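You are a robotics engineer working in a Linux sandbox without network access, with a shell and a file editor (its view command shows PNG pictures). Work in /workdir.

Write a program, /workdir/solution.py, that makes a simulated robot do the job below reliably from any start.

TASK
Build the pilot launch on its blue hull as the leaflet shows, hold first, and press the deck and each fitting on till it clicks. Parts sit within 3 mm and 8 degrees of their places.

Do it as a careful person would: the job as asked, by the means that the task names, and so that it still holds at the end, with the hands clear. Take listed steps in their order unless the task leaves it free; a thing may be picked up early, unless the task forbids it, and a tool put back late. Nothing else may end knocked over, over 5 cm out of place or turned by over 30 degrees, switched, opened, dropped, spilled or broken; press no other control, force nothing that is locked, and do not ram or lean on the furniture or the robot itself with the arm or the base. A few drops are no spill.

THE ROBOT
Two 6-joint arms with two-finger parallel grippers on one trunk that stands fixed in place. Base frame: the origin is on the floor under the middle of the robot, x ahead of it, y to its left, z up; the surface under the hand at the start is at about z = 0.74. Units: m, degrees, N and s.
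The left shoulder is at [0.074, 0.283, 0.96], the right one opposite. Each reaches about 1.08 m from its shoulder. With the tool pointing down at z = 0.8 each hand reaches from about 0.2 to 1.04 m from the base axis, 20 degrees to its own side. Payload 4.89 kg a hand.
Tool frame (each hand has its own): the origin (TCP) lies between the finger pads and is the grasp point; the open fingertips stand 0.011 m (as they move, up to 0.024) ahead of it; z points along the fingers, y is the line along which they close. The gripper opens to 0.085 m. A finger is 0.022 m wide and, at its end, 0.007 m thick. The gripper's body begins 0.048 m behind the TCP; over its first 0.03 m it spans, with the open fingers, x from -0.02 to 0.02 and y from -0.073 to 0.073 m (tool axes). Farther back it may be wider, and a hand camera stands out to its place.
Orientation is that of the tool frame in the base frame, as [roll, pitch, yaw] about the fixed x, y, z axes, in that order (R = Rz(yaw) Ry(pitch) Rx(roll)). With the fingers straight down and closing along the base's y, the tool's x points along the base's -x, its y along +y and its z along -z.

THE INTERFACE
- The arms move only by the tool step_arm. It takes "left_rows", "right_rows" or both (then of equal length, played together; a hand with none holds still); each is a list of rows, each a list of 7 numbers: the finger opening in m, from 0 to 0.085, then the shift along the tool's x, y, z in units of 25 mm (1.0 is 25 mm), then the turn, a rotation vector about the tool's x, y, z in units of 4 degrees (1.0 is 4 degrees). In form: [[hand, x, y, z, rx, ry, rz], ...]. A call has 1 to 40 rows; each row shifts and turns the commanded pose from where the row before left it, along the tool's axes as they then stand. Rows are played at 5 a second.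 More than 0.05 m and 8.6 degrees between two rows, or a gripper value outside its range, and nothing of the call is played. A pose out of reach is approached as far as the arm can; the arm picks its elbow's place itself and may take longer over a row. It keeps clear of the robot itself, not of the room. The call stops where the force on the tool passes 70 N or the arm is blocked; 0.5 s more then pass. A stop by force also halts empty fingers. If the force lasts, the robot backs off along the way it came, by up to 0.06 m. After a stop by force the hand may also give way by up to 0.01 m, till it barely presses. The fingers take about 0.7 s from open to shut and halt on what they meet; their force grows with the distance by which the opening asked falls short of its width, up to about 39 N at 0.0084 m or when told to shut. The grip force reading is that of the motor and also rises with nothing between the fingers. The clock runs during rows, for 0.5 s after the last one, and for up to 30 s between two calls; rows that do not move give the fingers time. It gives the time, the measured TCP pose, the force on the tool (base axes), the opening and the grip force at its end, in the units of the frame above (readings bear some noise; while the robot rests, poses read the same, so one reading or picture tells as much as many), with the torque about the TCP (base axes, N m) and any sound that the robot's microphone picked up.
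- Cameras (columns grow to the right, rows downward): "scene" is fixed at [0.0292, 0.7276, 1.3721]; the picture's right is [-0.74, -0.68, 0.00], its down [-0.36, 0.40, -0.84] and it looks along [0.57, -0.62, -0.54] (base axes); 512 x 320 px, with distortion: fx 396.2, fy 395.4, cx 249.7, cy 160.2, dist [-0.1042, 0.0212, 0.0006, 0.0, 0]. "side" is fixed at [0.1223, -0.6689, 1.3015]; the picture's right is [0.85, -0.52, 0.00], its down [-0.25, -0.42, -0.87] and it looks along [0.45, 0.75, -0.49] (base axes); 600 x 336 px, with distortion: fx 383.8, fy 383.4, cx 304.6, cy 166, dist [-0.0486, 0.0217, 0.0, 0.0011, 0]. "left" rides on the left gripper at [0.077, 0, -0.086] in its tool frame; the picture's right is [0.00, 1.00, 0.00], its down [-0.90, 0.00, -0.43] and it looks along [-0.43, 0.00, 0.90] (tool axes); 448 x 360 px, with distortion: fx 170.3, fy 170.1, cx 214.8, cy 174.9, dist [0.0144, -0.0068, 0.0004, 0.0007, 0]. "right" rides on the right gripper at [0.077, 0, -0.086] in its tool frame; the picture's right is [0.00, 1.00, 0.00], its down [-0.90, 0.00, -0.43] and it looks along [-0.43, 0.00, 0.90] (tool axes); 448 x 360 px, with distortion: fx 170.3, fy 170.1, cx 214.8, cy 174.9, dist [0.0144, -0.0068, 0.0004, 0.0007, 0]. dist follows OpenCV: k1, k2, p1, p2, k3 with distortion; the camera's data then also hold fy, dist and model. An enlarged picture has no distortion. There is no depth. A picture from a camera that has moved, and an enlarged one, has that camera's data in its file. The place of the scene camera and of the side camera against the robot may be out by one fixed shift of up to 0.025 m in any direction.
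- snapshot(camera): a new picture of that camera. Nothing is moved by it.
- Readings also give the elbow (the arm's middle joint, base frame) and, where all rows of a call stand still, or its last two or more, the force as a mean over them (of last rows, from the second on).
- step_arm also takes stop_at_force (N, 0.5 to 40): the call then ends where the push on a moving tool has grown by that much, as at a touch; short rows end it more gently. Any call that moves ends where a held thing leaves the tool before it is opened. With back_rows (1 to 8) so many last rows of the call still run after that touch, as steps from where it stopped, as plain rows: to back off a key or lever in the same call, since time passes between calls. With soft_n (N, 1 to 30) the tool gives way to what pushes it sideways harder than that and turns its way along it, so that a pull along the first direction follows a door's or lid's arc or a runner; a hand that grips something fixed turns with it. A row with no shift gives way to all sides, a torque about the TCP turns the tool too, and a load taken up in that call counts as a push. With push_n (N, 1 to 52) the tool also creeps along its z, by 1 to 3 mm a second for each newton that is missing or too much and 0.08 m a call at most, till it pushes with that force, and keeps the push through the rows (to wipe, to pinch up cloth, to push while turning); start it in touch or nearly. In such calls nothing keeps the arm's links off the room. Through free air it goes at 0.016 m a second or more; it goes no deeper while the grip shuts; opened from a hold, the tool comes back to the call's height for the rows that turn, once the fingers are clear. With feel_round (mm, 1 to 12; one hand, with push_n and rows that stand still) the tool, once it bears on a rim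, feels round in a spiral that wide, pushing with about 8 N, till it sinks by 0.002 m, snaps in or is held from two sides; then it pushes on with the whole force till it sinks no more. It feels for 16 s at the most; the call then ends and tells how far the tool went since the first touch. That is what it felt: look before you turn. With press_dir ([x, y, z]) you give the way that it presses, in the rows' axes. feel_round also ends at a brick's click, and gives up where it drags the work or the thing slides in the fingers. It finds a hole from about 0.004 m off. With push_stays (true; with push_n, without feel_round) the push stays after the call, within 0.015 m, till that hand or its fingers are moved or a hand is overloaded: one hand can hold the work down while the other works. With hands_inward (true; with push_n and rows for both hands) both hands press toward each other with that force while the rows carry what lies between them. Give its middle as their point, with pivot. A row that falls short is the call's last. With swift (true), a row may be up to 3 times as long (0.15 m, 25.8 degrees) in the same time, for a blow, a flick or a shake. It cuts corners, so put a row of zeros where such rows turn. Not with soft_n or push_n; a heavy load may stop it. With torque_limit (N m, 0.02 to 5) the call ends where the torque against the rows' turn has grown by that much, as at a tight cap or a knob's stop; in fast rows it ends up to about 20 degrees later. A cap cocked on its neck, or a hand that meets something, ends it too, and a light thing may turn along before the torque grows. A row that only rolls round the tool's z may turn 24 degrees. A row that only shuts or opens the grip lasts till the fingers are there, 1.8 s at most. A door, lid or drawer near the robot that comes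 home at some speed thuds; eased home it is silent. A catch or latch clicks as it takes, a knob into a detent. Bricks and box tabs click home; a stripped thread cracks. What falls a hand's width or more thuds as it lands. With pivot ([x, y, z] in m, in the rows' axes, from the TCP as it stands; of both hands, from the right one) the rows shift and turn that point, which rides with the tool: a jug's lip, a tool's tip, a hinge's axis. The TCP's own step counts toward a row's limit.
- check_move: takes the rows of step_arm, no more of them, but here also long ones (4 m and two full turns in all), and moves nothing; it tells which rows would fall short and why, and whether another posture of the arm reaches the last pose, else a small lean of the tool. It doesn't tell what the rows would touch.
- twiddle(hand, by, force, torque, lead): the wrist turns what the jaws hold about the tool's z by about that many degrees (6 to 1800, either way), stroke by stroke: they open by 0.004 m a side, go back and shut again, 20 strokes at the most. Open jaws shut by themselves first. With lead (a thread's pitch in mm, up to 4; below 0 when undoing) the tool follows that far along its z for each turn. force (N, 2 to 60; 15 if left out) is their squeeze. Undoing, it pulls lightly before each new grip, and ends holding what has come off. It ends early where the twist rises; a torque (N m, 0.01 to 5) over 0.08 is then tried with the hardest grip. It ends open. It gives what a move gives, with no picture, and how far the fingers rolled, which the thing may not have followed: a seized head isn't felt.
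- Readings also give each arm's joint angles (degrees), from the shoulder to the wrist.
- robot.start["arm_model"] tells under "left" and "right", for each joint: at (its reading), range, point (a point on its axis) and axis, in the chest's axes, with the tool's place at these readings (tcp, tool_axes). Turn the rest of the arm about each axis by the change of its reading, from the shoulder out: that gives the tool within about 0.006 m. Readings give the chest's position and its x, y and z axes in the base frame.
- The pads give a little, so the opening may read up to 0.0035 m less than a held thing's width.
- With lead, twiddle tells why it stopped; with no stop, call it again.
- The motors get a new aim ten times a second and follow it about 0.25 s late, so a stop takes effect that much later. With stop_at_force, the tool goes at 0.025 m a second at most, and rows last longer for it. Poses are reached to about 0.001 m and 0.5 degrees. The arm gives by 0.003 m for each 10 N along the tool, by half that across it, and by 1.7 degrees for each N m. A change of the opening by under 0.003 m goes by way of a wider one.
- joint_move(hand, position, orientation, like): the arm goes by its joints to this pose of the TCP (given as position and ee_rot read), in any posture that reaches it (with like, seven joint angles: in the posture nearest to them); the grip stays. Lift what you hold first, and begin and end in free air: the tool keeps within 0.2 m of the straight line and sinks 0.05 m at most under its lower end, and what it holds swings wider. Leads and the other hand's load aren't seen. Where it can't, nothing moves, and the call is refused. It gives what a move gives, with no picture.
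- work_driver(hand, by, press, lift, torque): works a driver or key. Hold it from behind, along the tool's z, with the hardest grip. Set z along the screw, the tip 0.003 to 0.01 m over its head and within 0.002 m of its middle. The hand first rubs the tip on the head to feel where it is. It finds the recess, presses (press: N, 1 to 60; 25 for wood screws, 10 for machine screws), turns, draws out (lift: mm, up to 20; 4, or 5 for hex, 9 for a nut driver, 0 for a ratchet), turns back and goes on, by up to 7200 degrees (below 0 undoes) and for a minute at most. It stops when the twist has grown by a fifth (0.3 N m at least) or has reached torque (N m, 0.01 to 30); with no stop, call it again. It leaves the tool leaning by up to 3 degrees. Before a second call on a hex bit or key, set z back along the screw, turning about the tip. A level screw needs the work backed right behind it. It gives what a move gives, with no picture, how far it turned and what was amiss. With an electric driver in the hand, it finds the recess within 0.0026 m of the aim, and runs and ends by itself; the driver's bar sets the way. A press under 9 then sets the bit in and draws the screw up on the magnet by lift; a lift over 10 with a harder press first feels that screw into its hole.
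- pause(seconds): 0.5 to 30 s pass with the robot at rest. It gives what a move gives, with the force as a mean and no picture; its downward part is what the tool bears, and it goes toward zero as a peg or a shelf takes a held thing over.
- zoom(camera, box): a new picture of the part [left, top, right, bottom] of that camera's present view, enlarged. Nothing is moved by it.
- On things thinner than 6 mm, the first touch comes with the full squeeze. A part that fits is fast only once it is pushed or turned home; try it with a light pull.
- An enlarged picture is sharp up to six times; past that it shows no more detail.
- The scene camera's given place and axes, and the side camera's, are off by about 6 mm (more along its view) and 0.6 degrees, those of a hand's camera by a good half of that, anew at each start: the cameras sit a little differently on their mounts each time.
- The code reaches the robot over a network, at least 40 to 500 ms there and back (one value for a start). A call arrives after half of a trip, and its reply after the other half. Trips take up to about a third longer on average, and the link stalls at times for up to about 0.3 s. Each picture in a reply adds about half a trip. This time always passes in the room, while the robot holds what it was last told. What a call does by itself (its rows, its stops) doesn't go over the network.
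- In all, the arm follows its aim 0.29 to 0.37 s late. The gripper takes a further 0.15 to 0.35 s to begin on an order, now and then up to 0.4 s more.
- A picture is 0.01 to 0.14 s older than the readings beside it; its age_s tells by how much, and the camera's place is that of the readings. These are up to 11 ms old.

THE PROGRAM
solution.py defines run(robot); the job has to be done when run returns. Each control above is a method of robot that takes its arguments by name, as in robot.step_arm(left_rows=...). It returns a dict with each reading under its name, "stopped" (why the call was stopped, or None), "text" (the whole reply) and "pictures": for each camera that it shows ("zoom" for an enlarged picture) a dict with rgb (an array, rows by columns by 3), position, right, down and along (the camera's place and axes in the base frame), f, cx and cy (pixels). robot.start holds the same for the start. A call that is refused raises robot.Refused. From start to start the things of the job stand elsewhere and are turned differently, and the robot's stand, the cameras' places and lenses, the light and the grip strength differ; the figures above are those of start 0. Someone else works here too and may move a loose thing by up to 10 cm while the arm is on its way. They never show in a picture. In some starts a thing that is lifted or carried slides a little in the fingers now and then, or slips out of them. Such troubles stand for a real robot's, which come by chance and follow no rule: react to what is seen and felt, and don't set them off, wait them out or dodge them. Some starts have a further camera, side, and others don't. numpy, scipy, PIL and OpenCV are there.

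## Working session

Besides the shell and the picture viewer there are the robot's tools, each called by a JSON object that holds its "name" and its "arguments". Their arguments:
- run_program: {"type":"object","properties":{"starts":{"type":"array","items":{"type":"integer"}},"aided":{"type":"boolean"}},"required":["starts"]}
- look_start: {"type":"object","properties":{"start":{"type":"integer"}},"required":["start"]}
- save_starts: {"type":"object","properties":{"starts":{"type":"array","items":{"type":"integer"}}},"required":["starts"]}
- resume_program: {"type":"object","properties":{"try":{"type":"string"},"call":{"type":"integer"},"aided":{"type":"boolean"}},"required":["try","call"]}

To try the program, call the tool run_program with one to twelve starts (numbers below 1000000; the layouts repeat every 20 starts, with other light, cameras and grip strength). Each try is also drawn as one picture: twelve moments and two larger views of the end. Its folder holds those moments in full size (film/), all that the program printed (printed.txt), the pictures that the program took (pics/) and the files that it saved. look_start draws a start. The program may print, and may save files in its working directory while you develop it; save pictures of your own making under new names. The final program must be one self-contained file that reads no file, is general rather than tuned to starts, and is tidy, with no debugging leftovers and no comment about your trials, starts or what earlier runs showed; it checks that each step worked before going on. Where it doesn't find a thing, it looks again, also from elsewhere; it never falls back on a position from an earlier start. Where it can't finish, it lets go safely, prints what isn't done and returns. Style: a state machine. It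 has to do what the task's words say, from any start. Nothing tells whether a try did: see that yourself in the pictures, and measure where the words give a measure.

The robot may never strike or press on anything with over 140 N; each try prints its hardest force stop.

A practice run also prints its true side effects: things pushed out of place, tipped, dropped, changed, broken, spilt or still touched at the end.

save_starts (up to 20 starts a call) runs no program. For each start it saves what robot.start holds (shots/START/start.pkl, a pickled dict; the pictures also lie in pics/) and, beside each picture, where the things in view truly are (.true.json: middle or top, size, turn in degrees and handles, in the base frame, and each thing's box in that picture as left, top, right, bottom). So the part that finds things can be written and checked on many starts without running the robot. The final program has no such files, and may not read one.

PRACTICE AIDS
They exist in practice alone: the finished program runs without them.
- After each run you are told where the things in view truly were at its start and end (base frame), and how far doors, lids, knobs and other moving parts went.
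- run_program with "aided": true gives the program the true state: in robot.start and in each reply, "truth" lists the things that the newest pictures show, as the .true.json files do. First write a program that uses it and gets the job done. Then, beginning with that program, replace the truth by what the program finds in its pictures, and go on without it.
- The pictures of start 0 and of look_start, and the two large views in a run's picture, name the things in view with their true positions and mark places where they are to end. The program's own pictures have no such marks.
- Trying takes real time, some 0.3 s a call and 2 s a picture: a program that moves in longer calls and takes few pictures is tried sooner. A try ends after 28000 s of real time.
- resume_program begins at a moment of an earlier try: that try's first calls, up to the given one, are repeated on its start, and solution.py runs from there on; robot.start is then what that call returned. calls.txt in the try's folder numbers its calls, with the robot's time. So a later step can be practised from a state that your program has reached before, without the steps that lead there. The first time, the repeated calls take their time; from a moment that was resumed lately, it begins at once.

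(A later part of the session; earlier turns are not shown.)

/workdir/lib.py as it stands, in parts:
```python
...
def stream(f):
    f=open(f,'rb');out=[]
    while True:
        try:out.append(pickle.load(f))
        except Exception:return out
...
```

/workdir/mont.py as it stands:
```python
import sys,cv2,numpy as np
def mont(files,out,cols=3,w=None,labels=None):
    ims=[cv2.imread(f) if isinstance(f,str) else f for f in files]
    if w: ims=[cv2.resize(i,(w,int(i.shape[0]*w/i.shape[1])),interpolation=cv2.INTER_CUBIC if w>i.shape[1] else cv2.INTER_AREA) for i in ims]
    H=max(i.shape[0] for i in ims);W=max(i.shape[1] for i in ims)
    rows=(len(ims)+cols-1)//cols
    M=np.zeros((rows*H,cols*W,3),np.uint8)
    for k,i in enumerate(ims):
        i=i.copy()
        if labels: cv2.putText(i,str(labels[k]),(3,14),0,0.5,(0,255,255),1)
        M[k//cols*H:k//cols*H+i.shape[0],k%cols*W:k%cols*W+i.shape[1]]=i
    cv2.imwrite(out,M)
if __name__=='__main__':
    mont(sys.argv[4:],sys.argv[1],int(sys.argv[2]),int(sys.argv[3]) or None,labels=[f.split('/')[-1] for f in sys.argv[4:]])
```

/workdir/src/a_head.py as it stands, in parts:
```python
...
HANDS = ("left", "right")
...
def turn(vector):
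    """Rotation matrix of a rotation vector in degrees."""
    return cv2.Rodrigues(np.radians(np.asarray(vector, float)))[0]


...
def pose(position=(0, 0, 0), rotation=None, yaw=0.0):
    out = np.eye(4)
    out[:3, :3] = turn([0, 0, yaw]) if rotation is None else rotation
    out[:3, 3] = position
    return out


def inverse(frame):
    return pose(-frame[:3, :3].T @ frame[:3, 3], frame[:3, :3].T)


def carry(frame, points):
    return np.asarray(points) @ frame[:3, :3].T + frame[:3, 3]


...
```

```bash
cd /workdir; python3 t32.py 019_start5 95 268 314 359; cp pics/m.png pics/m1.png; python3 t32.py 019_start9 96 104 663 1028; cp pics/m.png pics/m2.png
```

```text
95 trim weight 4 [0.8573 0.1    0.749 ]
  1.35 met 0.63 tone 0.59 [857.5 100.  748.6] [0.02 0.01 1.  ] bottom 0.3
  1.35 met 0.62 tone 0.59 [857.5 100.  748.6] [0.02 0.   1.  ] bottom 0.3
  1.35 met 0.62 tone 0.59 [857.5 100.  748.6] [0.02 0.01 1.  ] bottom 0.3
  1.35 met 0.62 tone 0.59 [857.5 100.  748.6] [0.02 0.01 1.  ] bottom 0.3
  1.32 met 0.63 tone 0.56 [857.5  99.9 748.6] [ 0.02 -0.   -1.  ] bottom 0.3
  settled 1.32 met 0.59 tone 0.59
268 deck 4 [0.5576 0.1617 0.7585]
  0.66 met 0.49 tone 0.84 [536.6 171.2 751.3] [-0.06 -0.   -1.  ] bottom -5.2
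  0.63 met 0.13 tone 0.70 [557.6 163.  759. ] [ 0.02  0.08 -1.  ] bottom -0.7
  0.62 met 0.23 tone 0.47 [537.6 176.5 772.2] [-0.12 -0.03  0.99] bottom 0.3
  0.59 met 0.18 tone 0.81 [544.7 184.8 762.6] [-0.05  0.65 -0.76] bottom -4.6
  0.59 met 0.09 tone 0.67 [533.4 231.1 824. ] [ 0.77 -0.24 -0.6 ] bottom 1.1
  settled 0.81 met 0.39 tone 0.78
314 deck 4 [0.5388 0.1897 0.7585]
  0.91 met 0.27 tone 0.83 [542.5 187.6 759.8] [-0.06  0.14 -0.99] bottom 3.0
  0.71 met 0.34 tone 0.85 [535.6 185.7 752.7] [-0.05  0.07 -1.  ] bottom -4.2
  0.63 met 0.34 tone 0.91 [537.  188.4 754.8] [ 0.04 -0.04 -1.  ] bottom -5.6
  0.62 met 0.09 tone 0.67 [584.5 238.9 809.2] [ 0.67 -0.03 -0.75] bottom 6.9
  0.61 met 0.43 tone 0.88 [536.3 176.6 751.3] [-0.04 -0.02 -1.  ] bottom -5.9
  settled 0.91 met 0.27 tone 0.83
359 deck 4 [0.5515 0.0833 0.841 ]
  1.10 met 0.74 tone 0.92 [534.3 173.5 746.9] [-0.18  0.   -0.98] bottom -5.2
  0.95 met 0.32 tone 0.87 [536.9 176.7 759.4] [-0.09  0.47 -0.88] bottom -2.9
  0.91 met 0.63 tone 0.93 [534.5 173.7 746.4] [-0.16  0.01 -0.99] bottom -6.2
  0.72 met 0.32 tone 0.89 [533.7 175.3 758.6] [ 0.09 -0.38 -0.92] bottom -4.4
  0.67 met 0.22 tone 0.50 [536.7 172.4 770.4] [-0.09 -0.08  0.99] bottom -0.4
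  settled 1.10 met 0.74 tone 0.92
96 trim weight 4 [ 0.6873 -0.067   0.799 ]
  0.67 met 0.31 tone 0.78 [746.6 -44.  795.6] [-0.95 -0.   -0.32] bottom 44.6
  0.66 met 0.50 tone 0.83 [711.4 -82.7 779.2] [-1.    0.07 -0.01] bottom 29.1
  0.66 met 0.31 tone 0.70 [745.9 -37.8 797.2] [-0.4  -0.    0.92] bottom 46.2
  0.66 met 0.48 tone 0.84 [711.4 -82.2 780. ] [-0.07 -0.07 -0.99] bottom 30.2
  0.66 met 0.48 tone 0.84 [711.4 -82.2 780. ] [-0.07 -0.07 -0.99] bottom 30.2
  settled 0.67 met 0.31 tone 0.78
104 trim weight 4 [ 0.7098 -0.0831  0.7838]
  0.66 met 0.35 tone 0.70 [746.6 -53.4 795.2] [ 0.51 -0.   -0.86] bottom 43.7
  0.64 met 0.31 tone 0.62 [747.5 -53.2 797.2] [ 0.21 -0.   -0.98] bottom 47.5
  0.63 met 0.40 tone 0.77 [689.4 -72.6 785.3] [ 0.05 -0.01 -1.  ] bottom 36.7
  0.63 met 0.45 tone 0.83 [712.9 -79.8 783.7] [ 0.05  0.11 -0.99] bottom 33.4
  0.62 met 0.25 tone 0.57 [749.  -54.4 792.2] [-0.9   0.26  0.34] bottom 36.9
  settled 0.66 met 0.35 tone 0.70
663 bollard 4 [ 0.7083 -0.1235  0.818 ]
  1.43 met 0.63 tone 0.63 [ 709.7 -123.2  816.9] [-0.99  0.07  0.09] bottom 69.4
  1.42 met 0.63 tone 0.61 [ 709.7 -123.1  816.8] [-0.99 -0.06  0.09] bottom 69.4
  1.40 met 0.62 tone 0.62 [ 709.7 -123.2  816.8] [-1.   -0.02  0.09] bottom 69.4
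  1.38 met 0.62 tone 0.61 [ 709.7 -123.1  816.9] [-0.99 -0.1   0.1 ] bottom 69.4
  1.37 met 0.57 tone 0.63 [ 709.6 -123.   816.7] [-0.97 -0.18  0.18] bottom 68.4
  settled 1.43 met 0.63 tone 0.63
1028 vent 4 [0.7193 0.0108 0.829 ]
  1.68 met 0.82 tone 0.75 [711.8   6.1 846.5] [ 0.14 -0.52 -0.84] bottom 94.8
  1.65 met 0.81 tone 0.74 [711.8   6.1 846.5] [-0.54 -0.05 -0.84] bottom 94.9
  1.29 met 0.46 tone 0.73 [711.8   6.6 847.4] [ 0.09 -0.35 -0.93] bottom 95.8
  1.17 met 0.38 tone 0.70 [711.    6.5 844.3] [-0.02  0.06  1.  ] bottom 93.4
  1.09 met 0.37 tone 0.66 [712.7   6.3 849. ] [-0.99 -0.11 -0.08] bottom 99.5
  settled 1.70 met 0.82 tone 0.75
```

View /workdir/pics/m1.png

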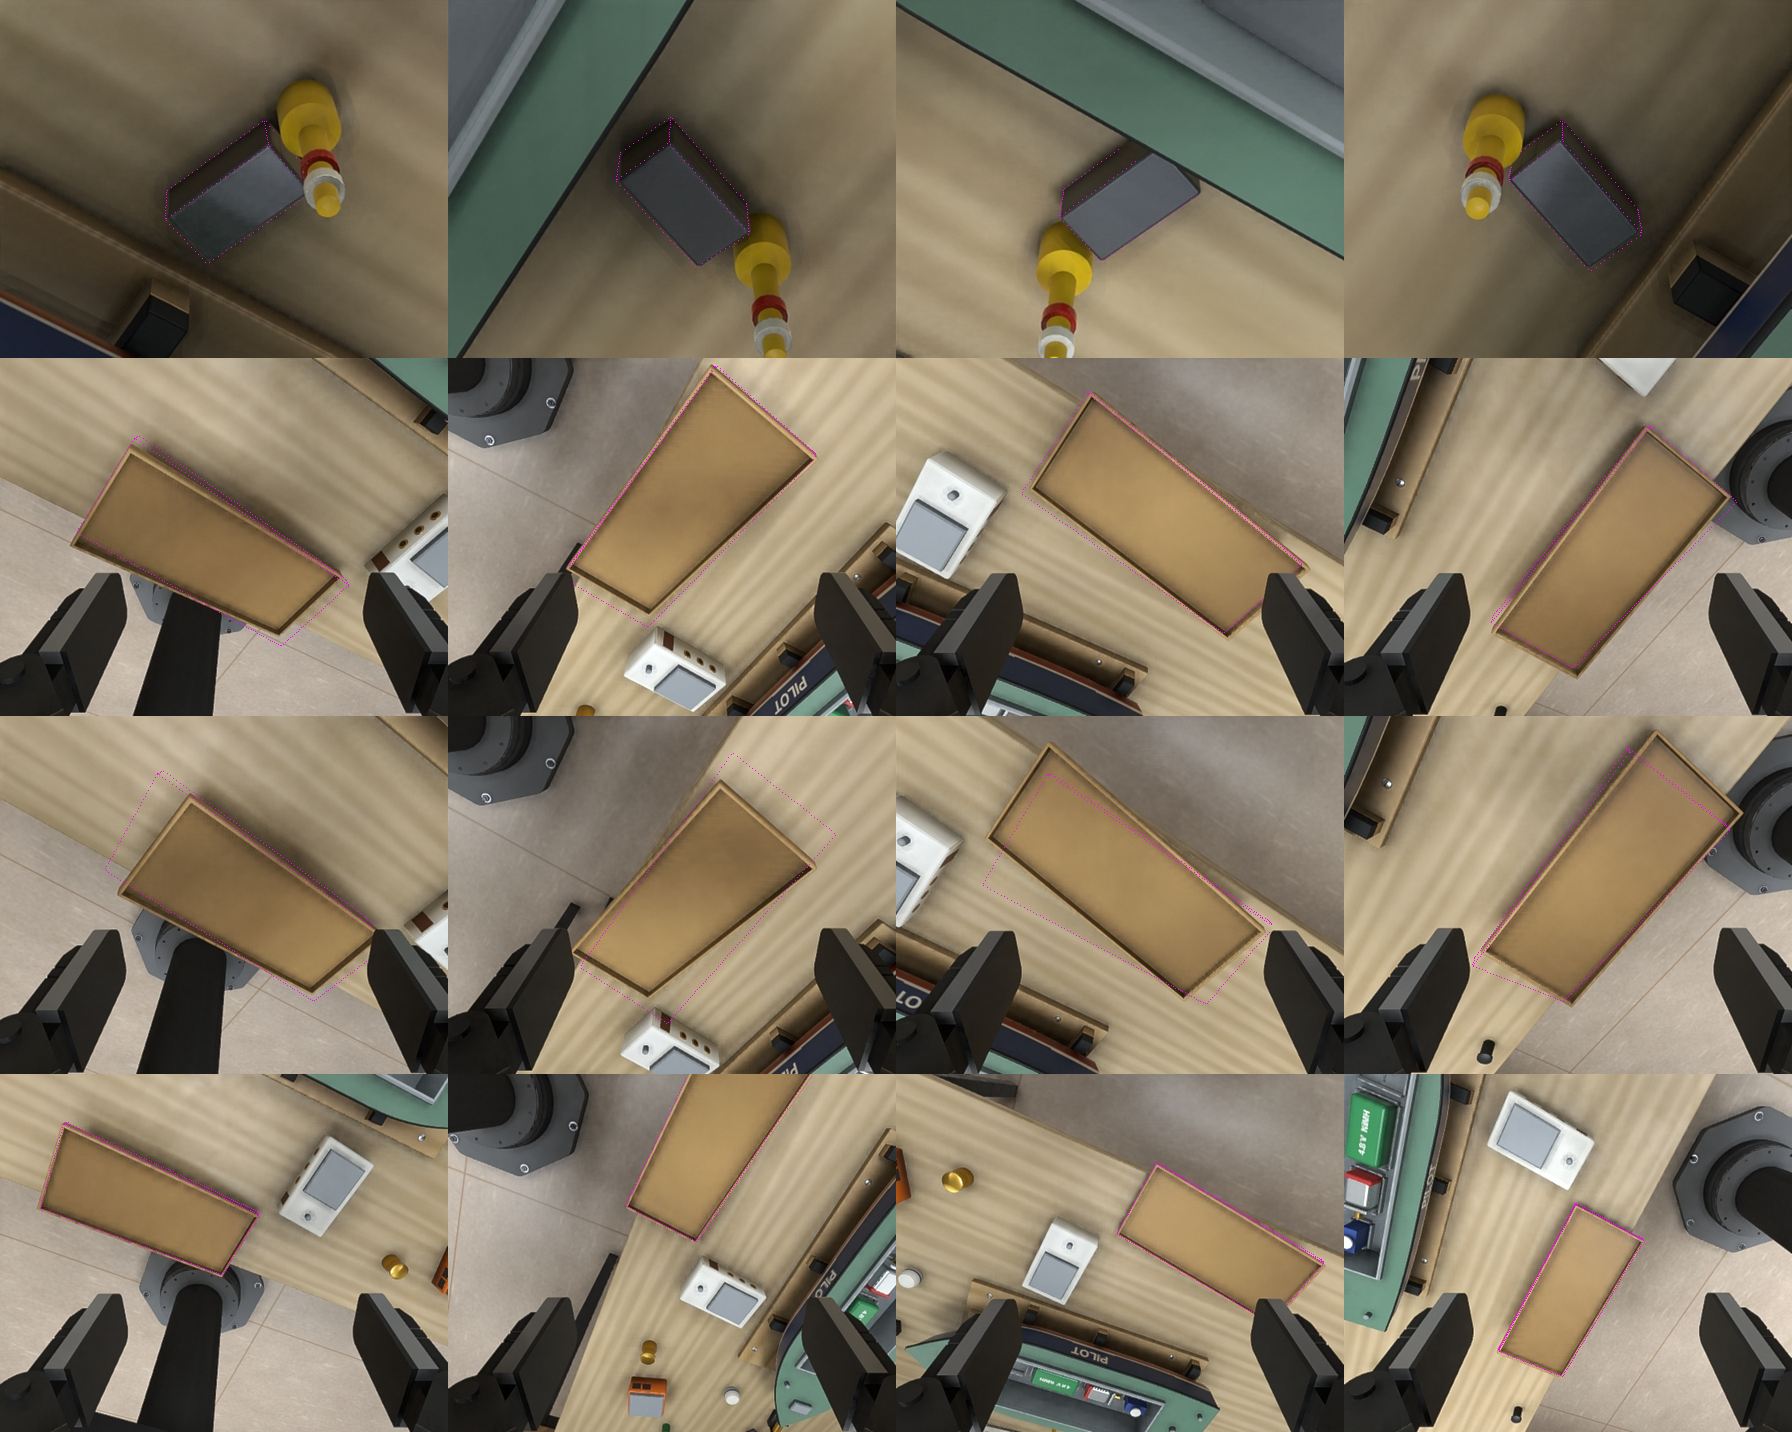

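View /workdir/pics/m2.png

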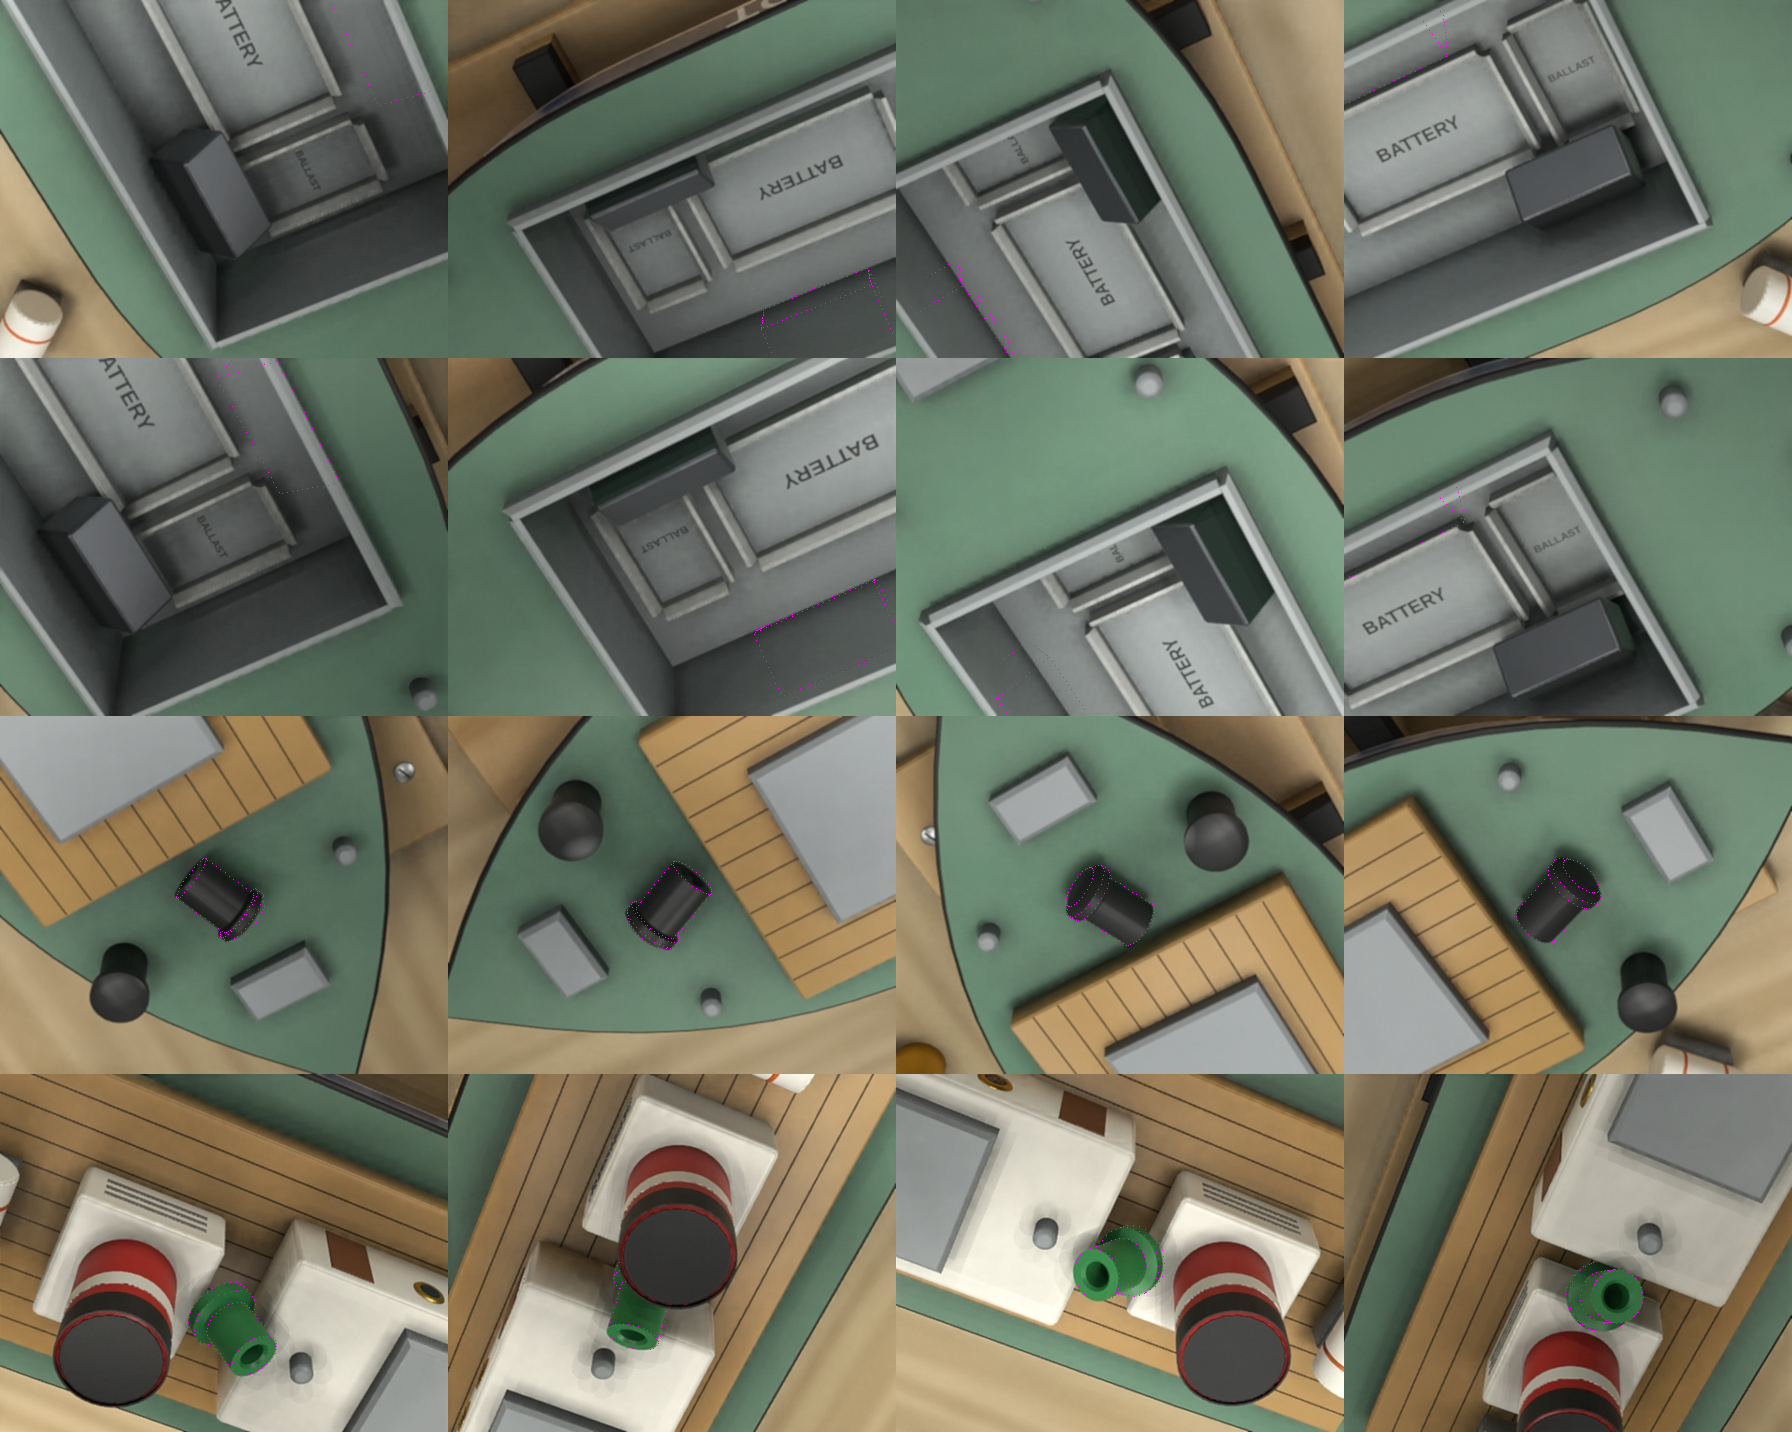

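```bash
cd /workdir; show(){ awk -v a="#$2 " 'index($0,a)&&!f{f=1} f{print; if(++n>='$3')exit}' runs/$1/events.txt | cut -c1-210; echo; }; show 019_start9 235 13; show 019_start9 292 13;  show 019_start9 878 13; show 019_start9 1037 14; show 019_start2 1167 13; show 019_start13 261 13; show 019_start13 1413 26
```

```text
455s #235 choose 
455s #235 approach battery left at [0.706 0.004 0.791] like 1.00 cost 3.5 lean 0/0 width 30 final True
     #236 l 24 {} [705.8 3.5 889.4] F [0.1 0.2 0.1] gap 40.0
     pinpoint moved 0.2 mm 179 deg
470s #237 reach_down 
     #238 l 5 {} [706.1 4.2 834.1] F [0.1 -0.0 0.0] gap 40.0
     #239 l 7 {'stop_at_force': 4} [704.9 3.2 813.7] F [-0.4 0.1 0.6] gap 40.0
     fit_resting battery d [-2.2 -0.2 -0.0] 2.0 met 0.75
     #241 l 5 {} [705.7 4.3 847.1] F [-0.1 0.1 0.3] gap 40.0
477s #241 miss_pick 
477s #241 choose 
477s #241 approach battery right at [0.706 0.004 0.791] like 1.00 cost 6.7 lean 20/20 width 30 final True
     #242 l 24 {} [461.0 617.8 1082.3] F [-0.0 0.5 0.1] gap 40.0

     #292 l 5 {} [710.7 -32.5 849.4] F [-0.0 0.5 -0.1] gap 0.3
596s #292 book 
596s #292 check_catches 
596s #292 choose 
596s #292 approach motor left at [0.537 0.238 0.750] like 0.69 cost 1.7 lean 0/0 width 24 final True
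     #293 l 23 {} [539.2 240.9 847.4] F [-0.3 -0.1 0.2] gap 33.7
     pinpoint moved 1.1 mm 0 deg
602s #294 reach_down 
     #295 l 5 {} [535.4 242.3 796.6] F [0.2 0.2 -0.1] gap 33.7
     #296 l 8 {'stop_at_force': 4} [537.7 244.0 772.4] F [0.4 -0.4 0.5] gap 33.7
     fit_resting motor d [1.2 0.1 -0.0] 0.2 met 0.68
     #298 l 5 {} [537.5 242.5 806.1] F [0.1 -0.1 -0.3] gap 33.7
608s #298 miss_pick 

1910s #878 choose 
1910s #878 approach life raft right at [0.523 0.008 0.748] like 1.00 cost 5.0 lean 18/65 width 32 final False
     #879 l 24 {} [457.1 618.5 1077.8] F [-0.2 0.8 0.1] gap 84.6
     #880 r 23 {} [540.8 -14.4 836.5] F [-0.1 -0.1 -0.1] gap 42.2
     pinpoint moved 0.6 mm 1 deg
1930s #881 reach_down 
     #882 r 5 {} [527.6 1.8 789.3] F [0.1 0.3 -0.3] gap 42.2
     #883 r 8 {'stop_at_force': 4} [523.6 1.1 766.1] F [0.1 0.2 -0.2] gap 42.2
     fit_resting life raft d [-0.1 -0.2 0.0] 0.3 met 0.88
     #885 r 5 {} [522.6 0.5 799.0] F [-0.1 0.1 -0.1] gap 42.2
1936s #885 miss_pick 
1936s #885 choose 
1936s #885 approach life raft right at [0.523 0.008 0.748] like 1.00 cost 6.4 lean 18/65 width 32 final False

2304s #1037 choose 
2304s #1037 approach vent left at [0.712 0.006 0.846] like 1.00 cost 36.1 lean 18/65 width 18 final False
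     #1038 l 31 {} [713.2 -8.7 940.5] F [-0.1 0.3 -0.2] gap 28.4
     pinpoint moved 0.3 mm 1 deg
2317s #1039 reach_down 
     #1040 l 5 {} [710.8 8.7 893.9] F [0.2 0.2 -0.6] gap 28.4
     #1041 l 9 {'stop_at_force': 4} [712.3 5.9 867.4] F [0.6 -0.7 -0.2] gap 28.4
     fit_resting vent d [0.1 0.1 0.0] 0.3 met 0.88
2322s #1042 grasp 
     #1043 l 2 {} [712.1 4.9 868.2] F [-0.8 -1.2 1.2] gap 12.9
     #1044 l 2 {} [711.4 5.8 867.5] F [-0.1 -0.8 0.8] gap 24.6
     #1045 l 6 {} [712.3 4.8 911.7] F [-0.2 0.0 0.1] gap 24.6
2327s #1045 miss_pick 
2327s #1045 choose 

     #1167 r 5 {} [660.9 -58.5 934.0] F [-0.1 -0.2 -0.1] gap 0.0
2757s #1167 book 
2757s #1167 check_catches 
2757s #1167 choose 
2757s #1167 approach roof right at [0.629 -0.288 0.748] like 0.90 cost 3.0 lean 0/0 width 50 final True
     #1168 r 17 {} [627.7 -289.0 837.8] F [0.1 0.0 -0.1] gap 60.3
     pinpoint moved 1.0 mm 0 deg
2762s #1169 reach_down 
     #1170 r 5 {} [626.6 -288.1 781.8] F [0.3 -0.2 -0.1] gap 60.3
     #1171 r 7 {'stop_at_force': 4} [625.5 -286.9 764.6] F [-0.3 -0.3 0.0] gap 60.3
     fit_resting roof d [-0.4 -0.3 0.0] 0.5 met 0.72
     #1173 r 5 {} [624.9 -287.6 795.4] F [0.1 0.1 0.1] gap 60.3
2769s #1173 miss_pick 

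607s #261 choose 
607s #261 approach motor left at [0.588 0.180 0.750] like 1.00 cost 1.5 lean 0/0 width 24 final True
     #262 l 22 {} [592.1 180.6 845.3] F [0.0 -0.1 0.3] gap 34.4
     pinpoint moved 0.3 mm 0 deg
628s #263 reach_down 
     #264 l 5 {} [590.2 178.8 794.6] F [-0.1 0.2 -0.1] gap 34.4
     #265 l 8 {'stop_at_force': 4} [593.9 179.3 773.3] F [-0.3 0.0 -0.5] gap 34.4
     fit_resting motor d [1.0 -0.2 0.0] 0.2 met 0.74
     #267 l 5 {} [594.4 179.0 808.3] F [-0.2 -0.0 0.1] gap 34.4
635s #267 miss_pick 
635s #267 choose 
635s #267 approach motor left at [0.588 0.180 0.750] like 1.00 cost 4.7 lean 20/20 width 24 final True
     #268 l 9 {} [567.6 180.4 844.4] F [-0.1 -0.1 0.3] gap 34.4

3720s #1413 choose 
3720s #1413 approach mast left at [0.632 -0.146 0.746] like 1.00 cost 9.2 lean 25/65 width 15 final False
     #1414 r 26 {} [459.5 -619.7 1080.6] F [-0.4 -0.4 0.0] gap 84.9
     #1415 l 27 {} [624.9 -134.2 835.7] F [0.1 0.0 -0.1] gap 25.5
     pinpoint moved 0.6 mm 0 deg
3738s #1416 reach_down 
     #1417 l 5 {} [637.2 -154.0 788.4] F [0.0 -0.0 -0.4] gap 25.5
     #1418 l 8 {'stop_at_force': 4} [637.6 -153.6 768.1] F [-0.2 0.1 -0.1] gap 25.5
     fit_resting mast d [-0.3 0.2 0.1] 0.1 met 0.77
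3743s #1419 grasp 
     #1420 l 2 {} [637.6 -153.5 768.1] F [-0.1 -0.2 -0.2] gap 14.9
     fit_resting mast d [-0.9 -0.7 0.4] 1.3 met 0.77
3745s #1421 draw_out 
     #1422 l 7 {'stop_at_force': 8} [630.8 -145.8 791.1] F [-0.4 -0.6 0.2] gap 14.9
3748s #1422 carry_over 
     #1423 l 21 {} [565.6 -19.6 780.4] F [0.2 0.2 1.5] gap 6.4
3753s #1423 lose_part 
     #1424 l 6 {} [566.1 -19.3 821.0] F [-0.2 0.1 0.3] gap 6.4
3755s #1424 choose 
3755s #1424 sweep [0.57 -0.02 0.74]
     #1425 l 27 {} [460.0 619.1 1083.0] F [-0.3 0.1 0.1] gap 6.4
     #1426 r 22 {} [603.9 -19.6 1052.2] F [-0.3 0.1 -0.2] gap 84.9
3767s #1430 choose 
3767s #1430 examine mast [0.760 -0.093 0.912] up[0.00 -0.00 1.00] like 1.00
     #1431 r 21 {} [786.1 -47.5 1065.5] F [-0.1 -0.3 -0.1] gap 84.9
     #1433 r 17 {} [713.7 -65.6 1065.9] F [0.0 -0.2 -0.0] gap 84.9
```

```bash
cd /workdir; python3 t32.py 019_start13 182 542 1046 1405 2>&1 | tail -30
```

```text
182 battery 4 [ 0.7568 -0.0852  0.792 ]
  1.68 met 0.68 tone 0.76 [759.2 -84.9 785.5] [ 0.02 -0.14 -0.99] bottom 32.9
  1.64 met 0.68 tone 0.73 [759.2 -84.8 785.4] [0.03 0.14 0.99] bottom 32.7
  1.62 met 0.61 tone 0.77 [759.5 -84.7 784.7] [ 0.05  0.04 -1.  ] bottom 32.8
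  1.58 met 0.57 tone 0.76 [759.4 -84.  785.7] [-0.03 -0.03 -1.  ] bottom 34.4
  1.56 met 0.58 tone 0.75 [760.2 -83.6 783.7] [-0.01 -0.14  0.99] bottom 31.5
  settled 1.68 met 0.68 tone 0.76
542 bollard 4 [ 0.7621 -0.1928  0.818 ]
  1.63 met 0.67 tone 0.73 [ 764.1 -192.8  817. ] [-0.99  0.02  0.11] bottom 69.5
  1.63 met 0.67 tone 0.73 [ 764.1 -192.8  817.1] [-0.88  0.45  0.11] bottom 69.5
  1.61 met 0.66 tone 0.72 [ 764.1 -192.8  817. ] [-0.99  0.01  0.11] bottom 69.5
  1.61 met 0.67 tone 0.72 [ 764.1 -192.8  817. ] [-0.99  0.01  0.11] bottom 69.5
  1.38 met 0.46 tone 0.72 [ 763.5 -192.8  817.2] [-0.95  0.03 -0.3 ] bottom 67.2
  settled 1.60 met 0.67 tone 0.72
1046 vent 4 [ 0.777  -0.043   0.8285]
  1.51 met 0.80 tone 0.80 [776.7 -41.9 828.1] [-0.99  0.04  0.16] bottom 80.0
  1.48 met 0.78 tone 0.80 [776.7 -41.9 828.1] [-0.99 -0.03  0.16] bottom 79.9
  1.11 met 0.41 tone 0.83 [779.8 -43.7 822.3] [-0.09 -0.37  0.92] bottom 70.1
  1.08 met 0.43 tone 0.74 [780.  -43.1 821.9] [-0.11 -0.21  0.97] bottom 70.2
  0.99 met 0.39 tone 0.70 [778.6 -42.7 831. ] [-0.9   0.04  0.43] bottom 80.6
  settled 1.47 met 0.80 tone 0.81
1405 mast 4 [ 0.6325 -0.1465  0.7475]
  1.62 met 0.71 tone 0.70 [ 632.3 -145.9  746. ] [-0.99 -0.04 -0.12] bottom -0.9
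  1.62 met 0.70 tone 0.70 [ 632.3 -145.9  746. ] [-0.99 -0.03 -0.12] bottom -0.8
  1.61 met 0.70 tone 0.70 [ 632.3 -146.   746. ] [-0.99  0.08 -0.12] bottom -0.9
  1.60 met 0.69 tone 0.70 [ 632.3 -146.   746. ] [-0.99 -0.05 -0.12] bottom -0.9
  1.58 met 0.67 tone 0.70 [ 632.3 -146.   746. ] [-0.99 -0.04 -0.12] bottom -0.9
  settled 1.58 met 0.71 tone 0.67
```

View /workdir/pics/m.png

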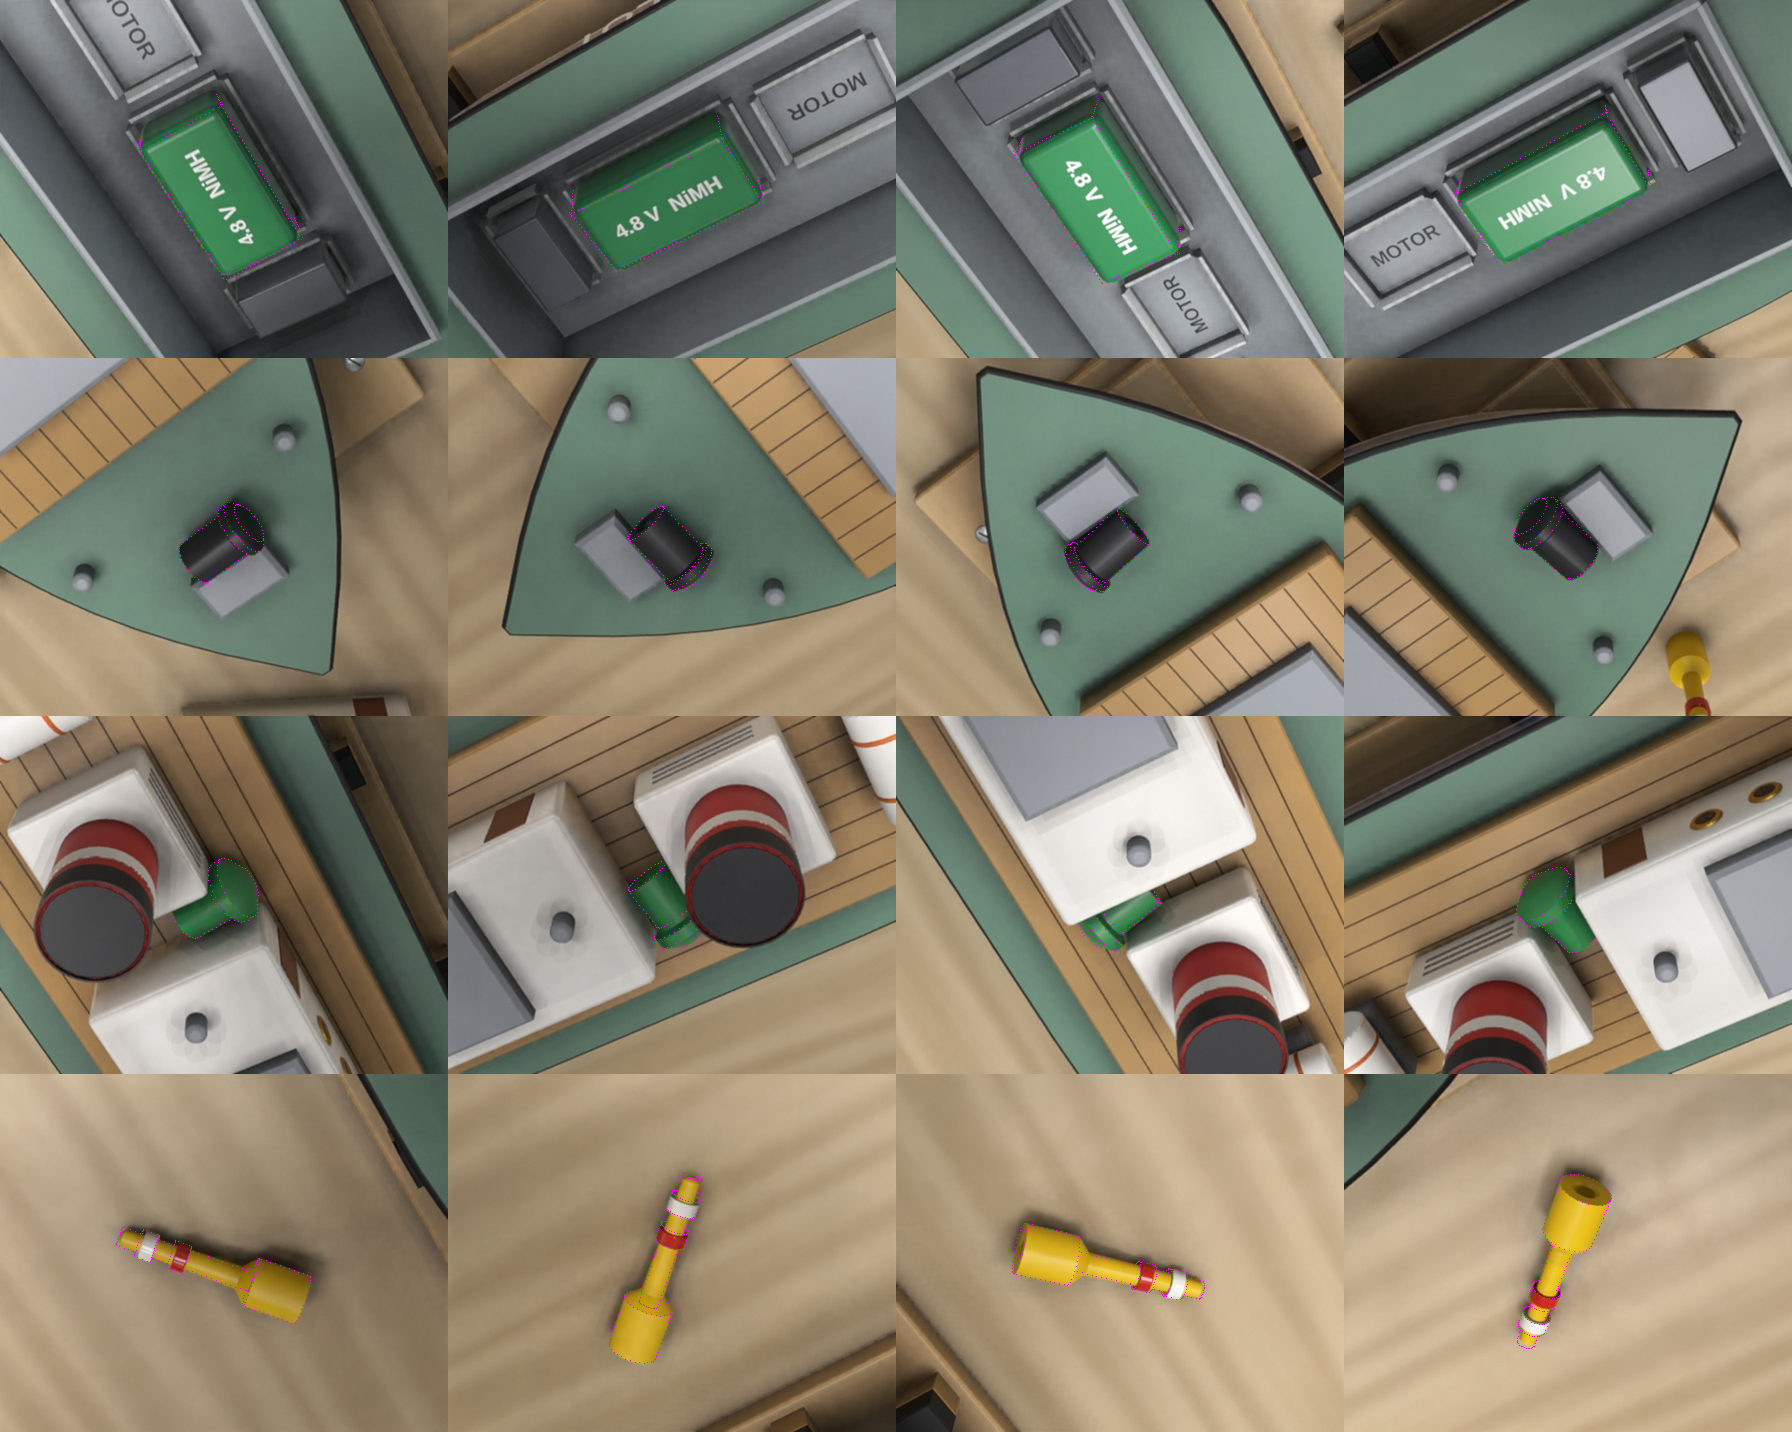

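```bash
cd /workdir; cat > t33.py <<'E'
from lib import *
for d in sys.argv[1:]:
    L=stream(d+'/log.pkl');S=stream(d+'/states.pkl')
    def tool(r,h):return pose(r[h+'_position'],Rotation.from_euler('xyz',r[h+'_ee_rot'],degrees=True).as_matrix())
    # settle after a move, from the next zoom's camera place
    D=[];last={}
    for i,(name,kw,r) in enumerate(L):
        if name=='step_arm' and isinstance(r,dict):
            for h in HANDS:last[h]=(tool(r,h),i)
        if name=='zoom' and last and last[kw['camera']][1]==i-1:
            T=last[kw['camera']][0];D.append(carry(inverse(T),r['pictures']['zoom']['position']))
    D=np.array(D);D-=np.median(D,0);print(d,'zoom vs reading mm: rms',D.std(0)*1e3,'max',abs(D).max(0)*1e3, list(L[-1][2].keys())[:3])
    out=[]
    for s in S:
        if s['state']=='reach_down':
            n=s['n'];h='left' if 'left_rows' in L[n+1][1] else 'right'
            T0=tool(L[n-1][2],h) if L[n-1][0]=='step_arm' else None
            if T0 is None or L[n+2][0]!='step_arm':continue
            row=[];T=T0
            for k in (1,2):
                C=T.copy()
                for w in L[n+k][1][h+'_rows']:C=C@pose(np.array(w[1:4])*.025,turn(np.array(w[4:])*4))
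                T=tool(L[n+k][2],h);row+=list((T-C)[:3,3]*1e3)
            out.append(row)
    out=np.array(out);print(' err after move / after lower: rms',np.sqrt((out**2).mean(0)),'corr',[np.corrcoef(out[:,k],out[:,k+3])[0,1].round(2) for k in range(3)]);print(out[:8].round(1))
E
python3 t33.py runs/019_start9 runs/019_start13 runs/018_start23 runs/018_start30; grep -h -A8 '"launch battery"' shots/0/pics/*left.true.json | head -30
```

```text
runs/019_start9 zoom vs reading mm: rms [0.8738 0.9047 0.4111] max [2.0923 2.0579 1.028 ] ['stopped', 'text', 'time_s']
 err after move / after lower: rms [1.1381 1.1582 1.0194 1.0874 0.9604 1.0935] corr [np.float64(-0.55), np.float64(-0.35), np.float64(-0.57)]
[[-0.3  1.3  1.   0.7  0.7 -2. ]
 [ 2.2 -0.3 -1.9  0.6  0.2  0.3]
 [ 0.2  0.2 -2.  -0.9 -0.7  1.6]
 [ 2.2 -0.5  0.3 -2.9  1.1  1.6]
 [ 2.1 -0.2  0.2 -1.2  0.8 -0.8]
 [-0.9  1.2 -1.6  0.4 -0.6  0.6]
 [-1.6  0.1  0.4  0.7  1.8  0.7]
 [ 0.1  0.5  0.  -0.5  0.4  1.1]]
runs/019_start13 zoom vs reading mm: rms [0.6783 0.6087 0.3537] max [1.8054 1.5852 1.1342] ['stopped', 'text', 'time_s']
 err after move / after lower: rms [0.9198 0.7636 0.845  0.8384 0.7481 0.8004] corr [np.float64(-0.58), np.float64(-0.4), np.float64(-0.41)]
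[[-1.8 -1.7  1.4 -0.2  1.2  1. ]
 [ 0.6  1.2 -0.1 -0.4 -0.3  0.3]
 [-0.7  0.4 -0.5 -0.7  0.7  0.3]
 [-1.9 -0.3 -0.4  0.5  0.2 -0.5]
 [ 0.7 -0.2  1.8  1.1  0.   0.2]
 [-0.   0.2 -0.6 -0.  -0.5  0.3]
 [-2.1 -0.7 -1.6  1.6 -0.2  1.6]
 [ 0.4 -0.6  1.  -1.3  0.6 -1.5]]
runs/018_start23 zoom vs reading mm: rms [0.5533 0.5609 0.308 ] max [1.5075 1.4895 0.7343] ['stopped', 'text', 'time_s']
 err after move / after lower: rms [0.922  1.4987 0.8118 0.9391 1.0024 1.1932] corr [np.float64(-0.47), np.float64(-0.49), np.float64(-0.58)]
[[ 0.4  1.2  0.1  0.5  1.2  1.4]
 [-0.5  3.2  0.1 -1.3 -2.  -0.3]
 [-0.7  0.3 -0.3  1.8  0.1 -1.1]
 [-0.4  0.1 -0.9 -0.6 -0.1  1. ]
 [-1.1 -2.   0.4  1.3  2.2  1. ]
 [-1.  -0.   0.8  0.3 -0.9 -1.4]
 [-0.1 -2.4  0.  -0.4 -0.1 -1. ]
 [ 0.6  1.8  0.1  0.2  0.4 -2. ]]
runs/018_start30 zoom vs reading mm: rms [0.8562 0.7431 0.4502] max [2.0155 1.7653 1.3011] ['stopped', 'text', 'time_s']
 err after move / after lower: rms [0.498  0.5059 0.4269 0.4459 0.5209 0.6507] corr [np.float64(-0.54), np.float64(-0.58), np.float64(-0.6)]
[[ 0.1  0.1  0.2 -0.3 -0.4 -1.4]
 [ 0.4  0.   0.3 -0.6 -0.2  0.2]
 [ 0.1 -0.5  0.4 -0.1  0.4 -1. ]
 [-0.5  1.2 -0.4  0.9 -0.4 -0. ]
 [ 0.5 -0.2 -0.2 -0.3 -1.  -0.1]
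 [-0.5  0.2 -0.2  0.4 -0.   1.1]
 [ 0.1 -0.4 -0.4 -0.2 -0.3  0.1]
 [-0.3 -0.3  0.1  0.7 -0.4  0. ]]
{"time_s": 0.0, "things": [{"name": "steering servo", "centre": [0.71, 0.348, 0.753], "size": [0.026, 0.014, 0.027], "yaw": 55.0, "tilt": 0, "foot_top_z": [0.74, 0.767], "box": [212, 182, 223, 194]}, {"name": "launch motor", "centre": [0.505, 0.391, 0.75], "size": [0.045, 0.024, 0.02], "yaw": 17.0, "tilt": 0, "foot_top_z": [0.74, 0.76], "box": [232, 91, 247, 115]}, {"name": "launch battery", "centre": [0.779, 0.429, 0.75], "size": [0.056, 0.03, 0.02], "yaw": 20.0, "tilt": 0, "foot_top_z": [0.74, 0.76], "box": [239, 199, 255, 219]}, {"name": "trim weight", "centre": [0.374, 0.089, 0.748], "size": [0.018, 0.034, 0.016], "yaw": -43.0, "tilt": 0, "foot_top_z": [0.74, 0.756], "box": [58, 7, 86, 36]}, {"name": "main deck", "centre": [0.457, 0.182, 0.758], "size": [0.202, 0.088, 0.037], "yaw": -87.0, "tilt": 0, "foot_top_z": [0.74, 0.777], "box": [75, 45, 188, 103]}, {"name": "deck bollard", "centre": [0.758, 0.128, 0.75], "size": [0.016, 0.016, 0.02], "yaw": 122.0, "tilt": 0, "foot_top_z": [0.74, 0.76], "box": [133, 200, 141, 207]}, {"name": "deck bollard", "centre": [0.382, 0.314, 0.75], "size": [0.016, 0.016, 0.02], "yaw": -32.0, "tilt": 0, "foot_top_z": [0.74, 0.76], "box": [194, 18, 204, 33]}, {"name": "deck bollard", "centre": [0.722, 0.226, 0.75], "size": [0.016, 0.016, 0.02], "yaw": 5.0, "tilt": 0, "foot_top_z": [0.74, 0.76], "box": [168, 188, 175, 196]}, {"name": "deck bollard", "centre": [0.583, 0.399, 0.75], "size": [0.016, 0.016, 0.02], "yaw": -102.0, "tilt": 0, "foot_top_z": [0.74, 0.76], "box": [237, 136, 245, 143]}, {"name": "towing post", "centre": [0.818, -0.26, 0.753], "size": [0.02, 0.02, 0.026], "yaw": -165.0, "tilt": 0, "foot_top_z": [0.74, 0.766], "box": [-5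, 217, 12, 228]}, {"name": "anchor winch", "centre": [0.386, -0.239, 0.753], "size": [0.02, 0.03, 0.026], "yaw": -45.0, "tilt": 0, "foot_top_z": [0.74, 0.766]}, {"name": "launch cabin", "centre": [0.486, 0.013, 0.756], "size": [0.088, 0.054, 0.033], "yaw": 116.0, "tilt": 0, "foot_top_z": [0.74, 0.773], "box": [19, 66, 81, 115]}, {"name": "life raft", "centre": [0.727, 0.051, 0.753], "size": [0.018, 0.032, 0.026], "yaw": -96.0, "tilt": 0, "foot_top_z": [0.74, 0.766], "box": [99, 188, 111, 202]}, {"name": "mushroom vent", "centre": [0.425, -0.081, 0.75], "size": [0.018, 0.018, 0.021], "yaw": -154.0, "tilt": 0, "foot_top_z": [0.74, 0.761], "box": [-18, 50, 2, 63]}, {"name": "smoke stack", "centre": [0.488, -0.145, 0.757], "size": [0.026, 0.026, 0.034], "yaw": -118.0, "tilt": 0, "foot_top_z": [0.74, 0.774], "box": [-22, 87, -9, 101]}, {"name": "wheelhouse", "centre": [0.75, -0.17, 0.756], "size": [0.052, 0.046, 0.033], "yaw": -105.0, "tilt": 0, "foot_top_z": [0.74, 0.773], "box": [5, 190, 39, 214]}]}
```

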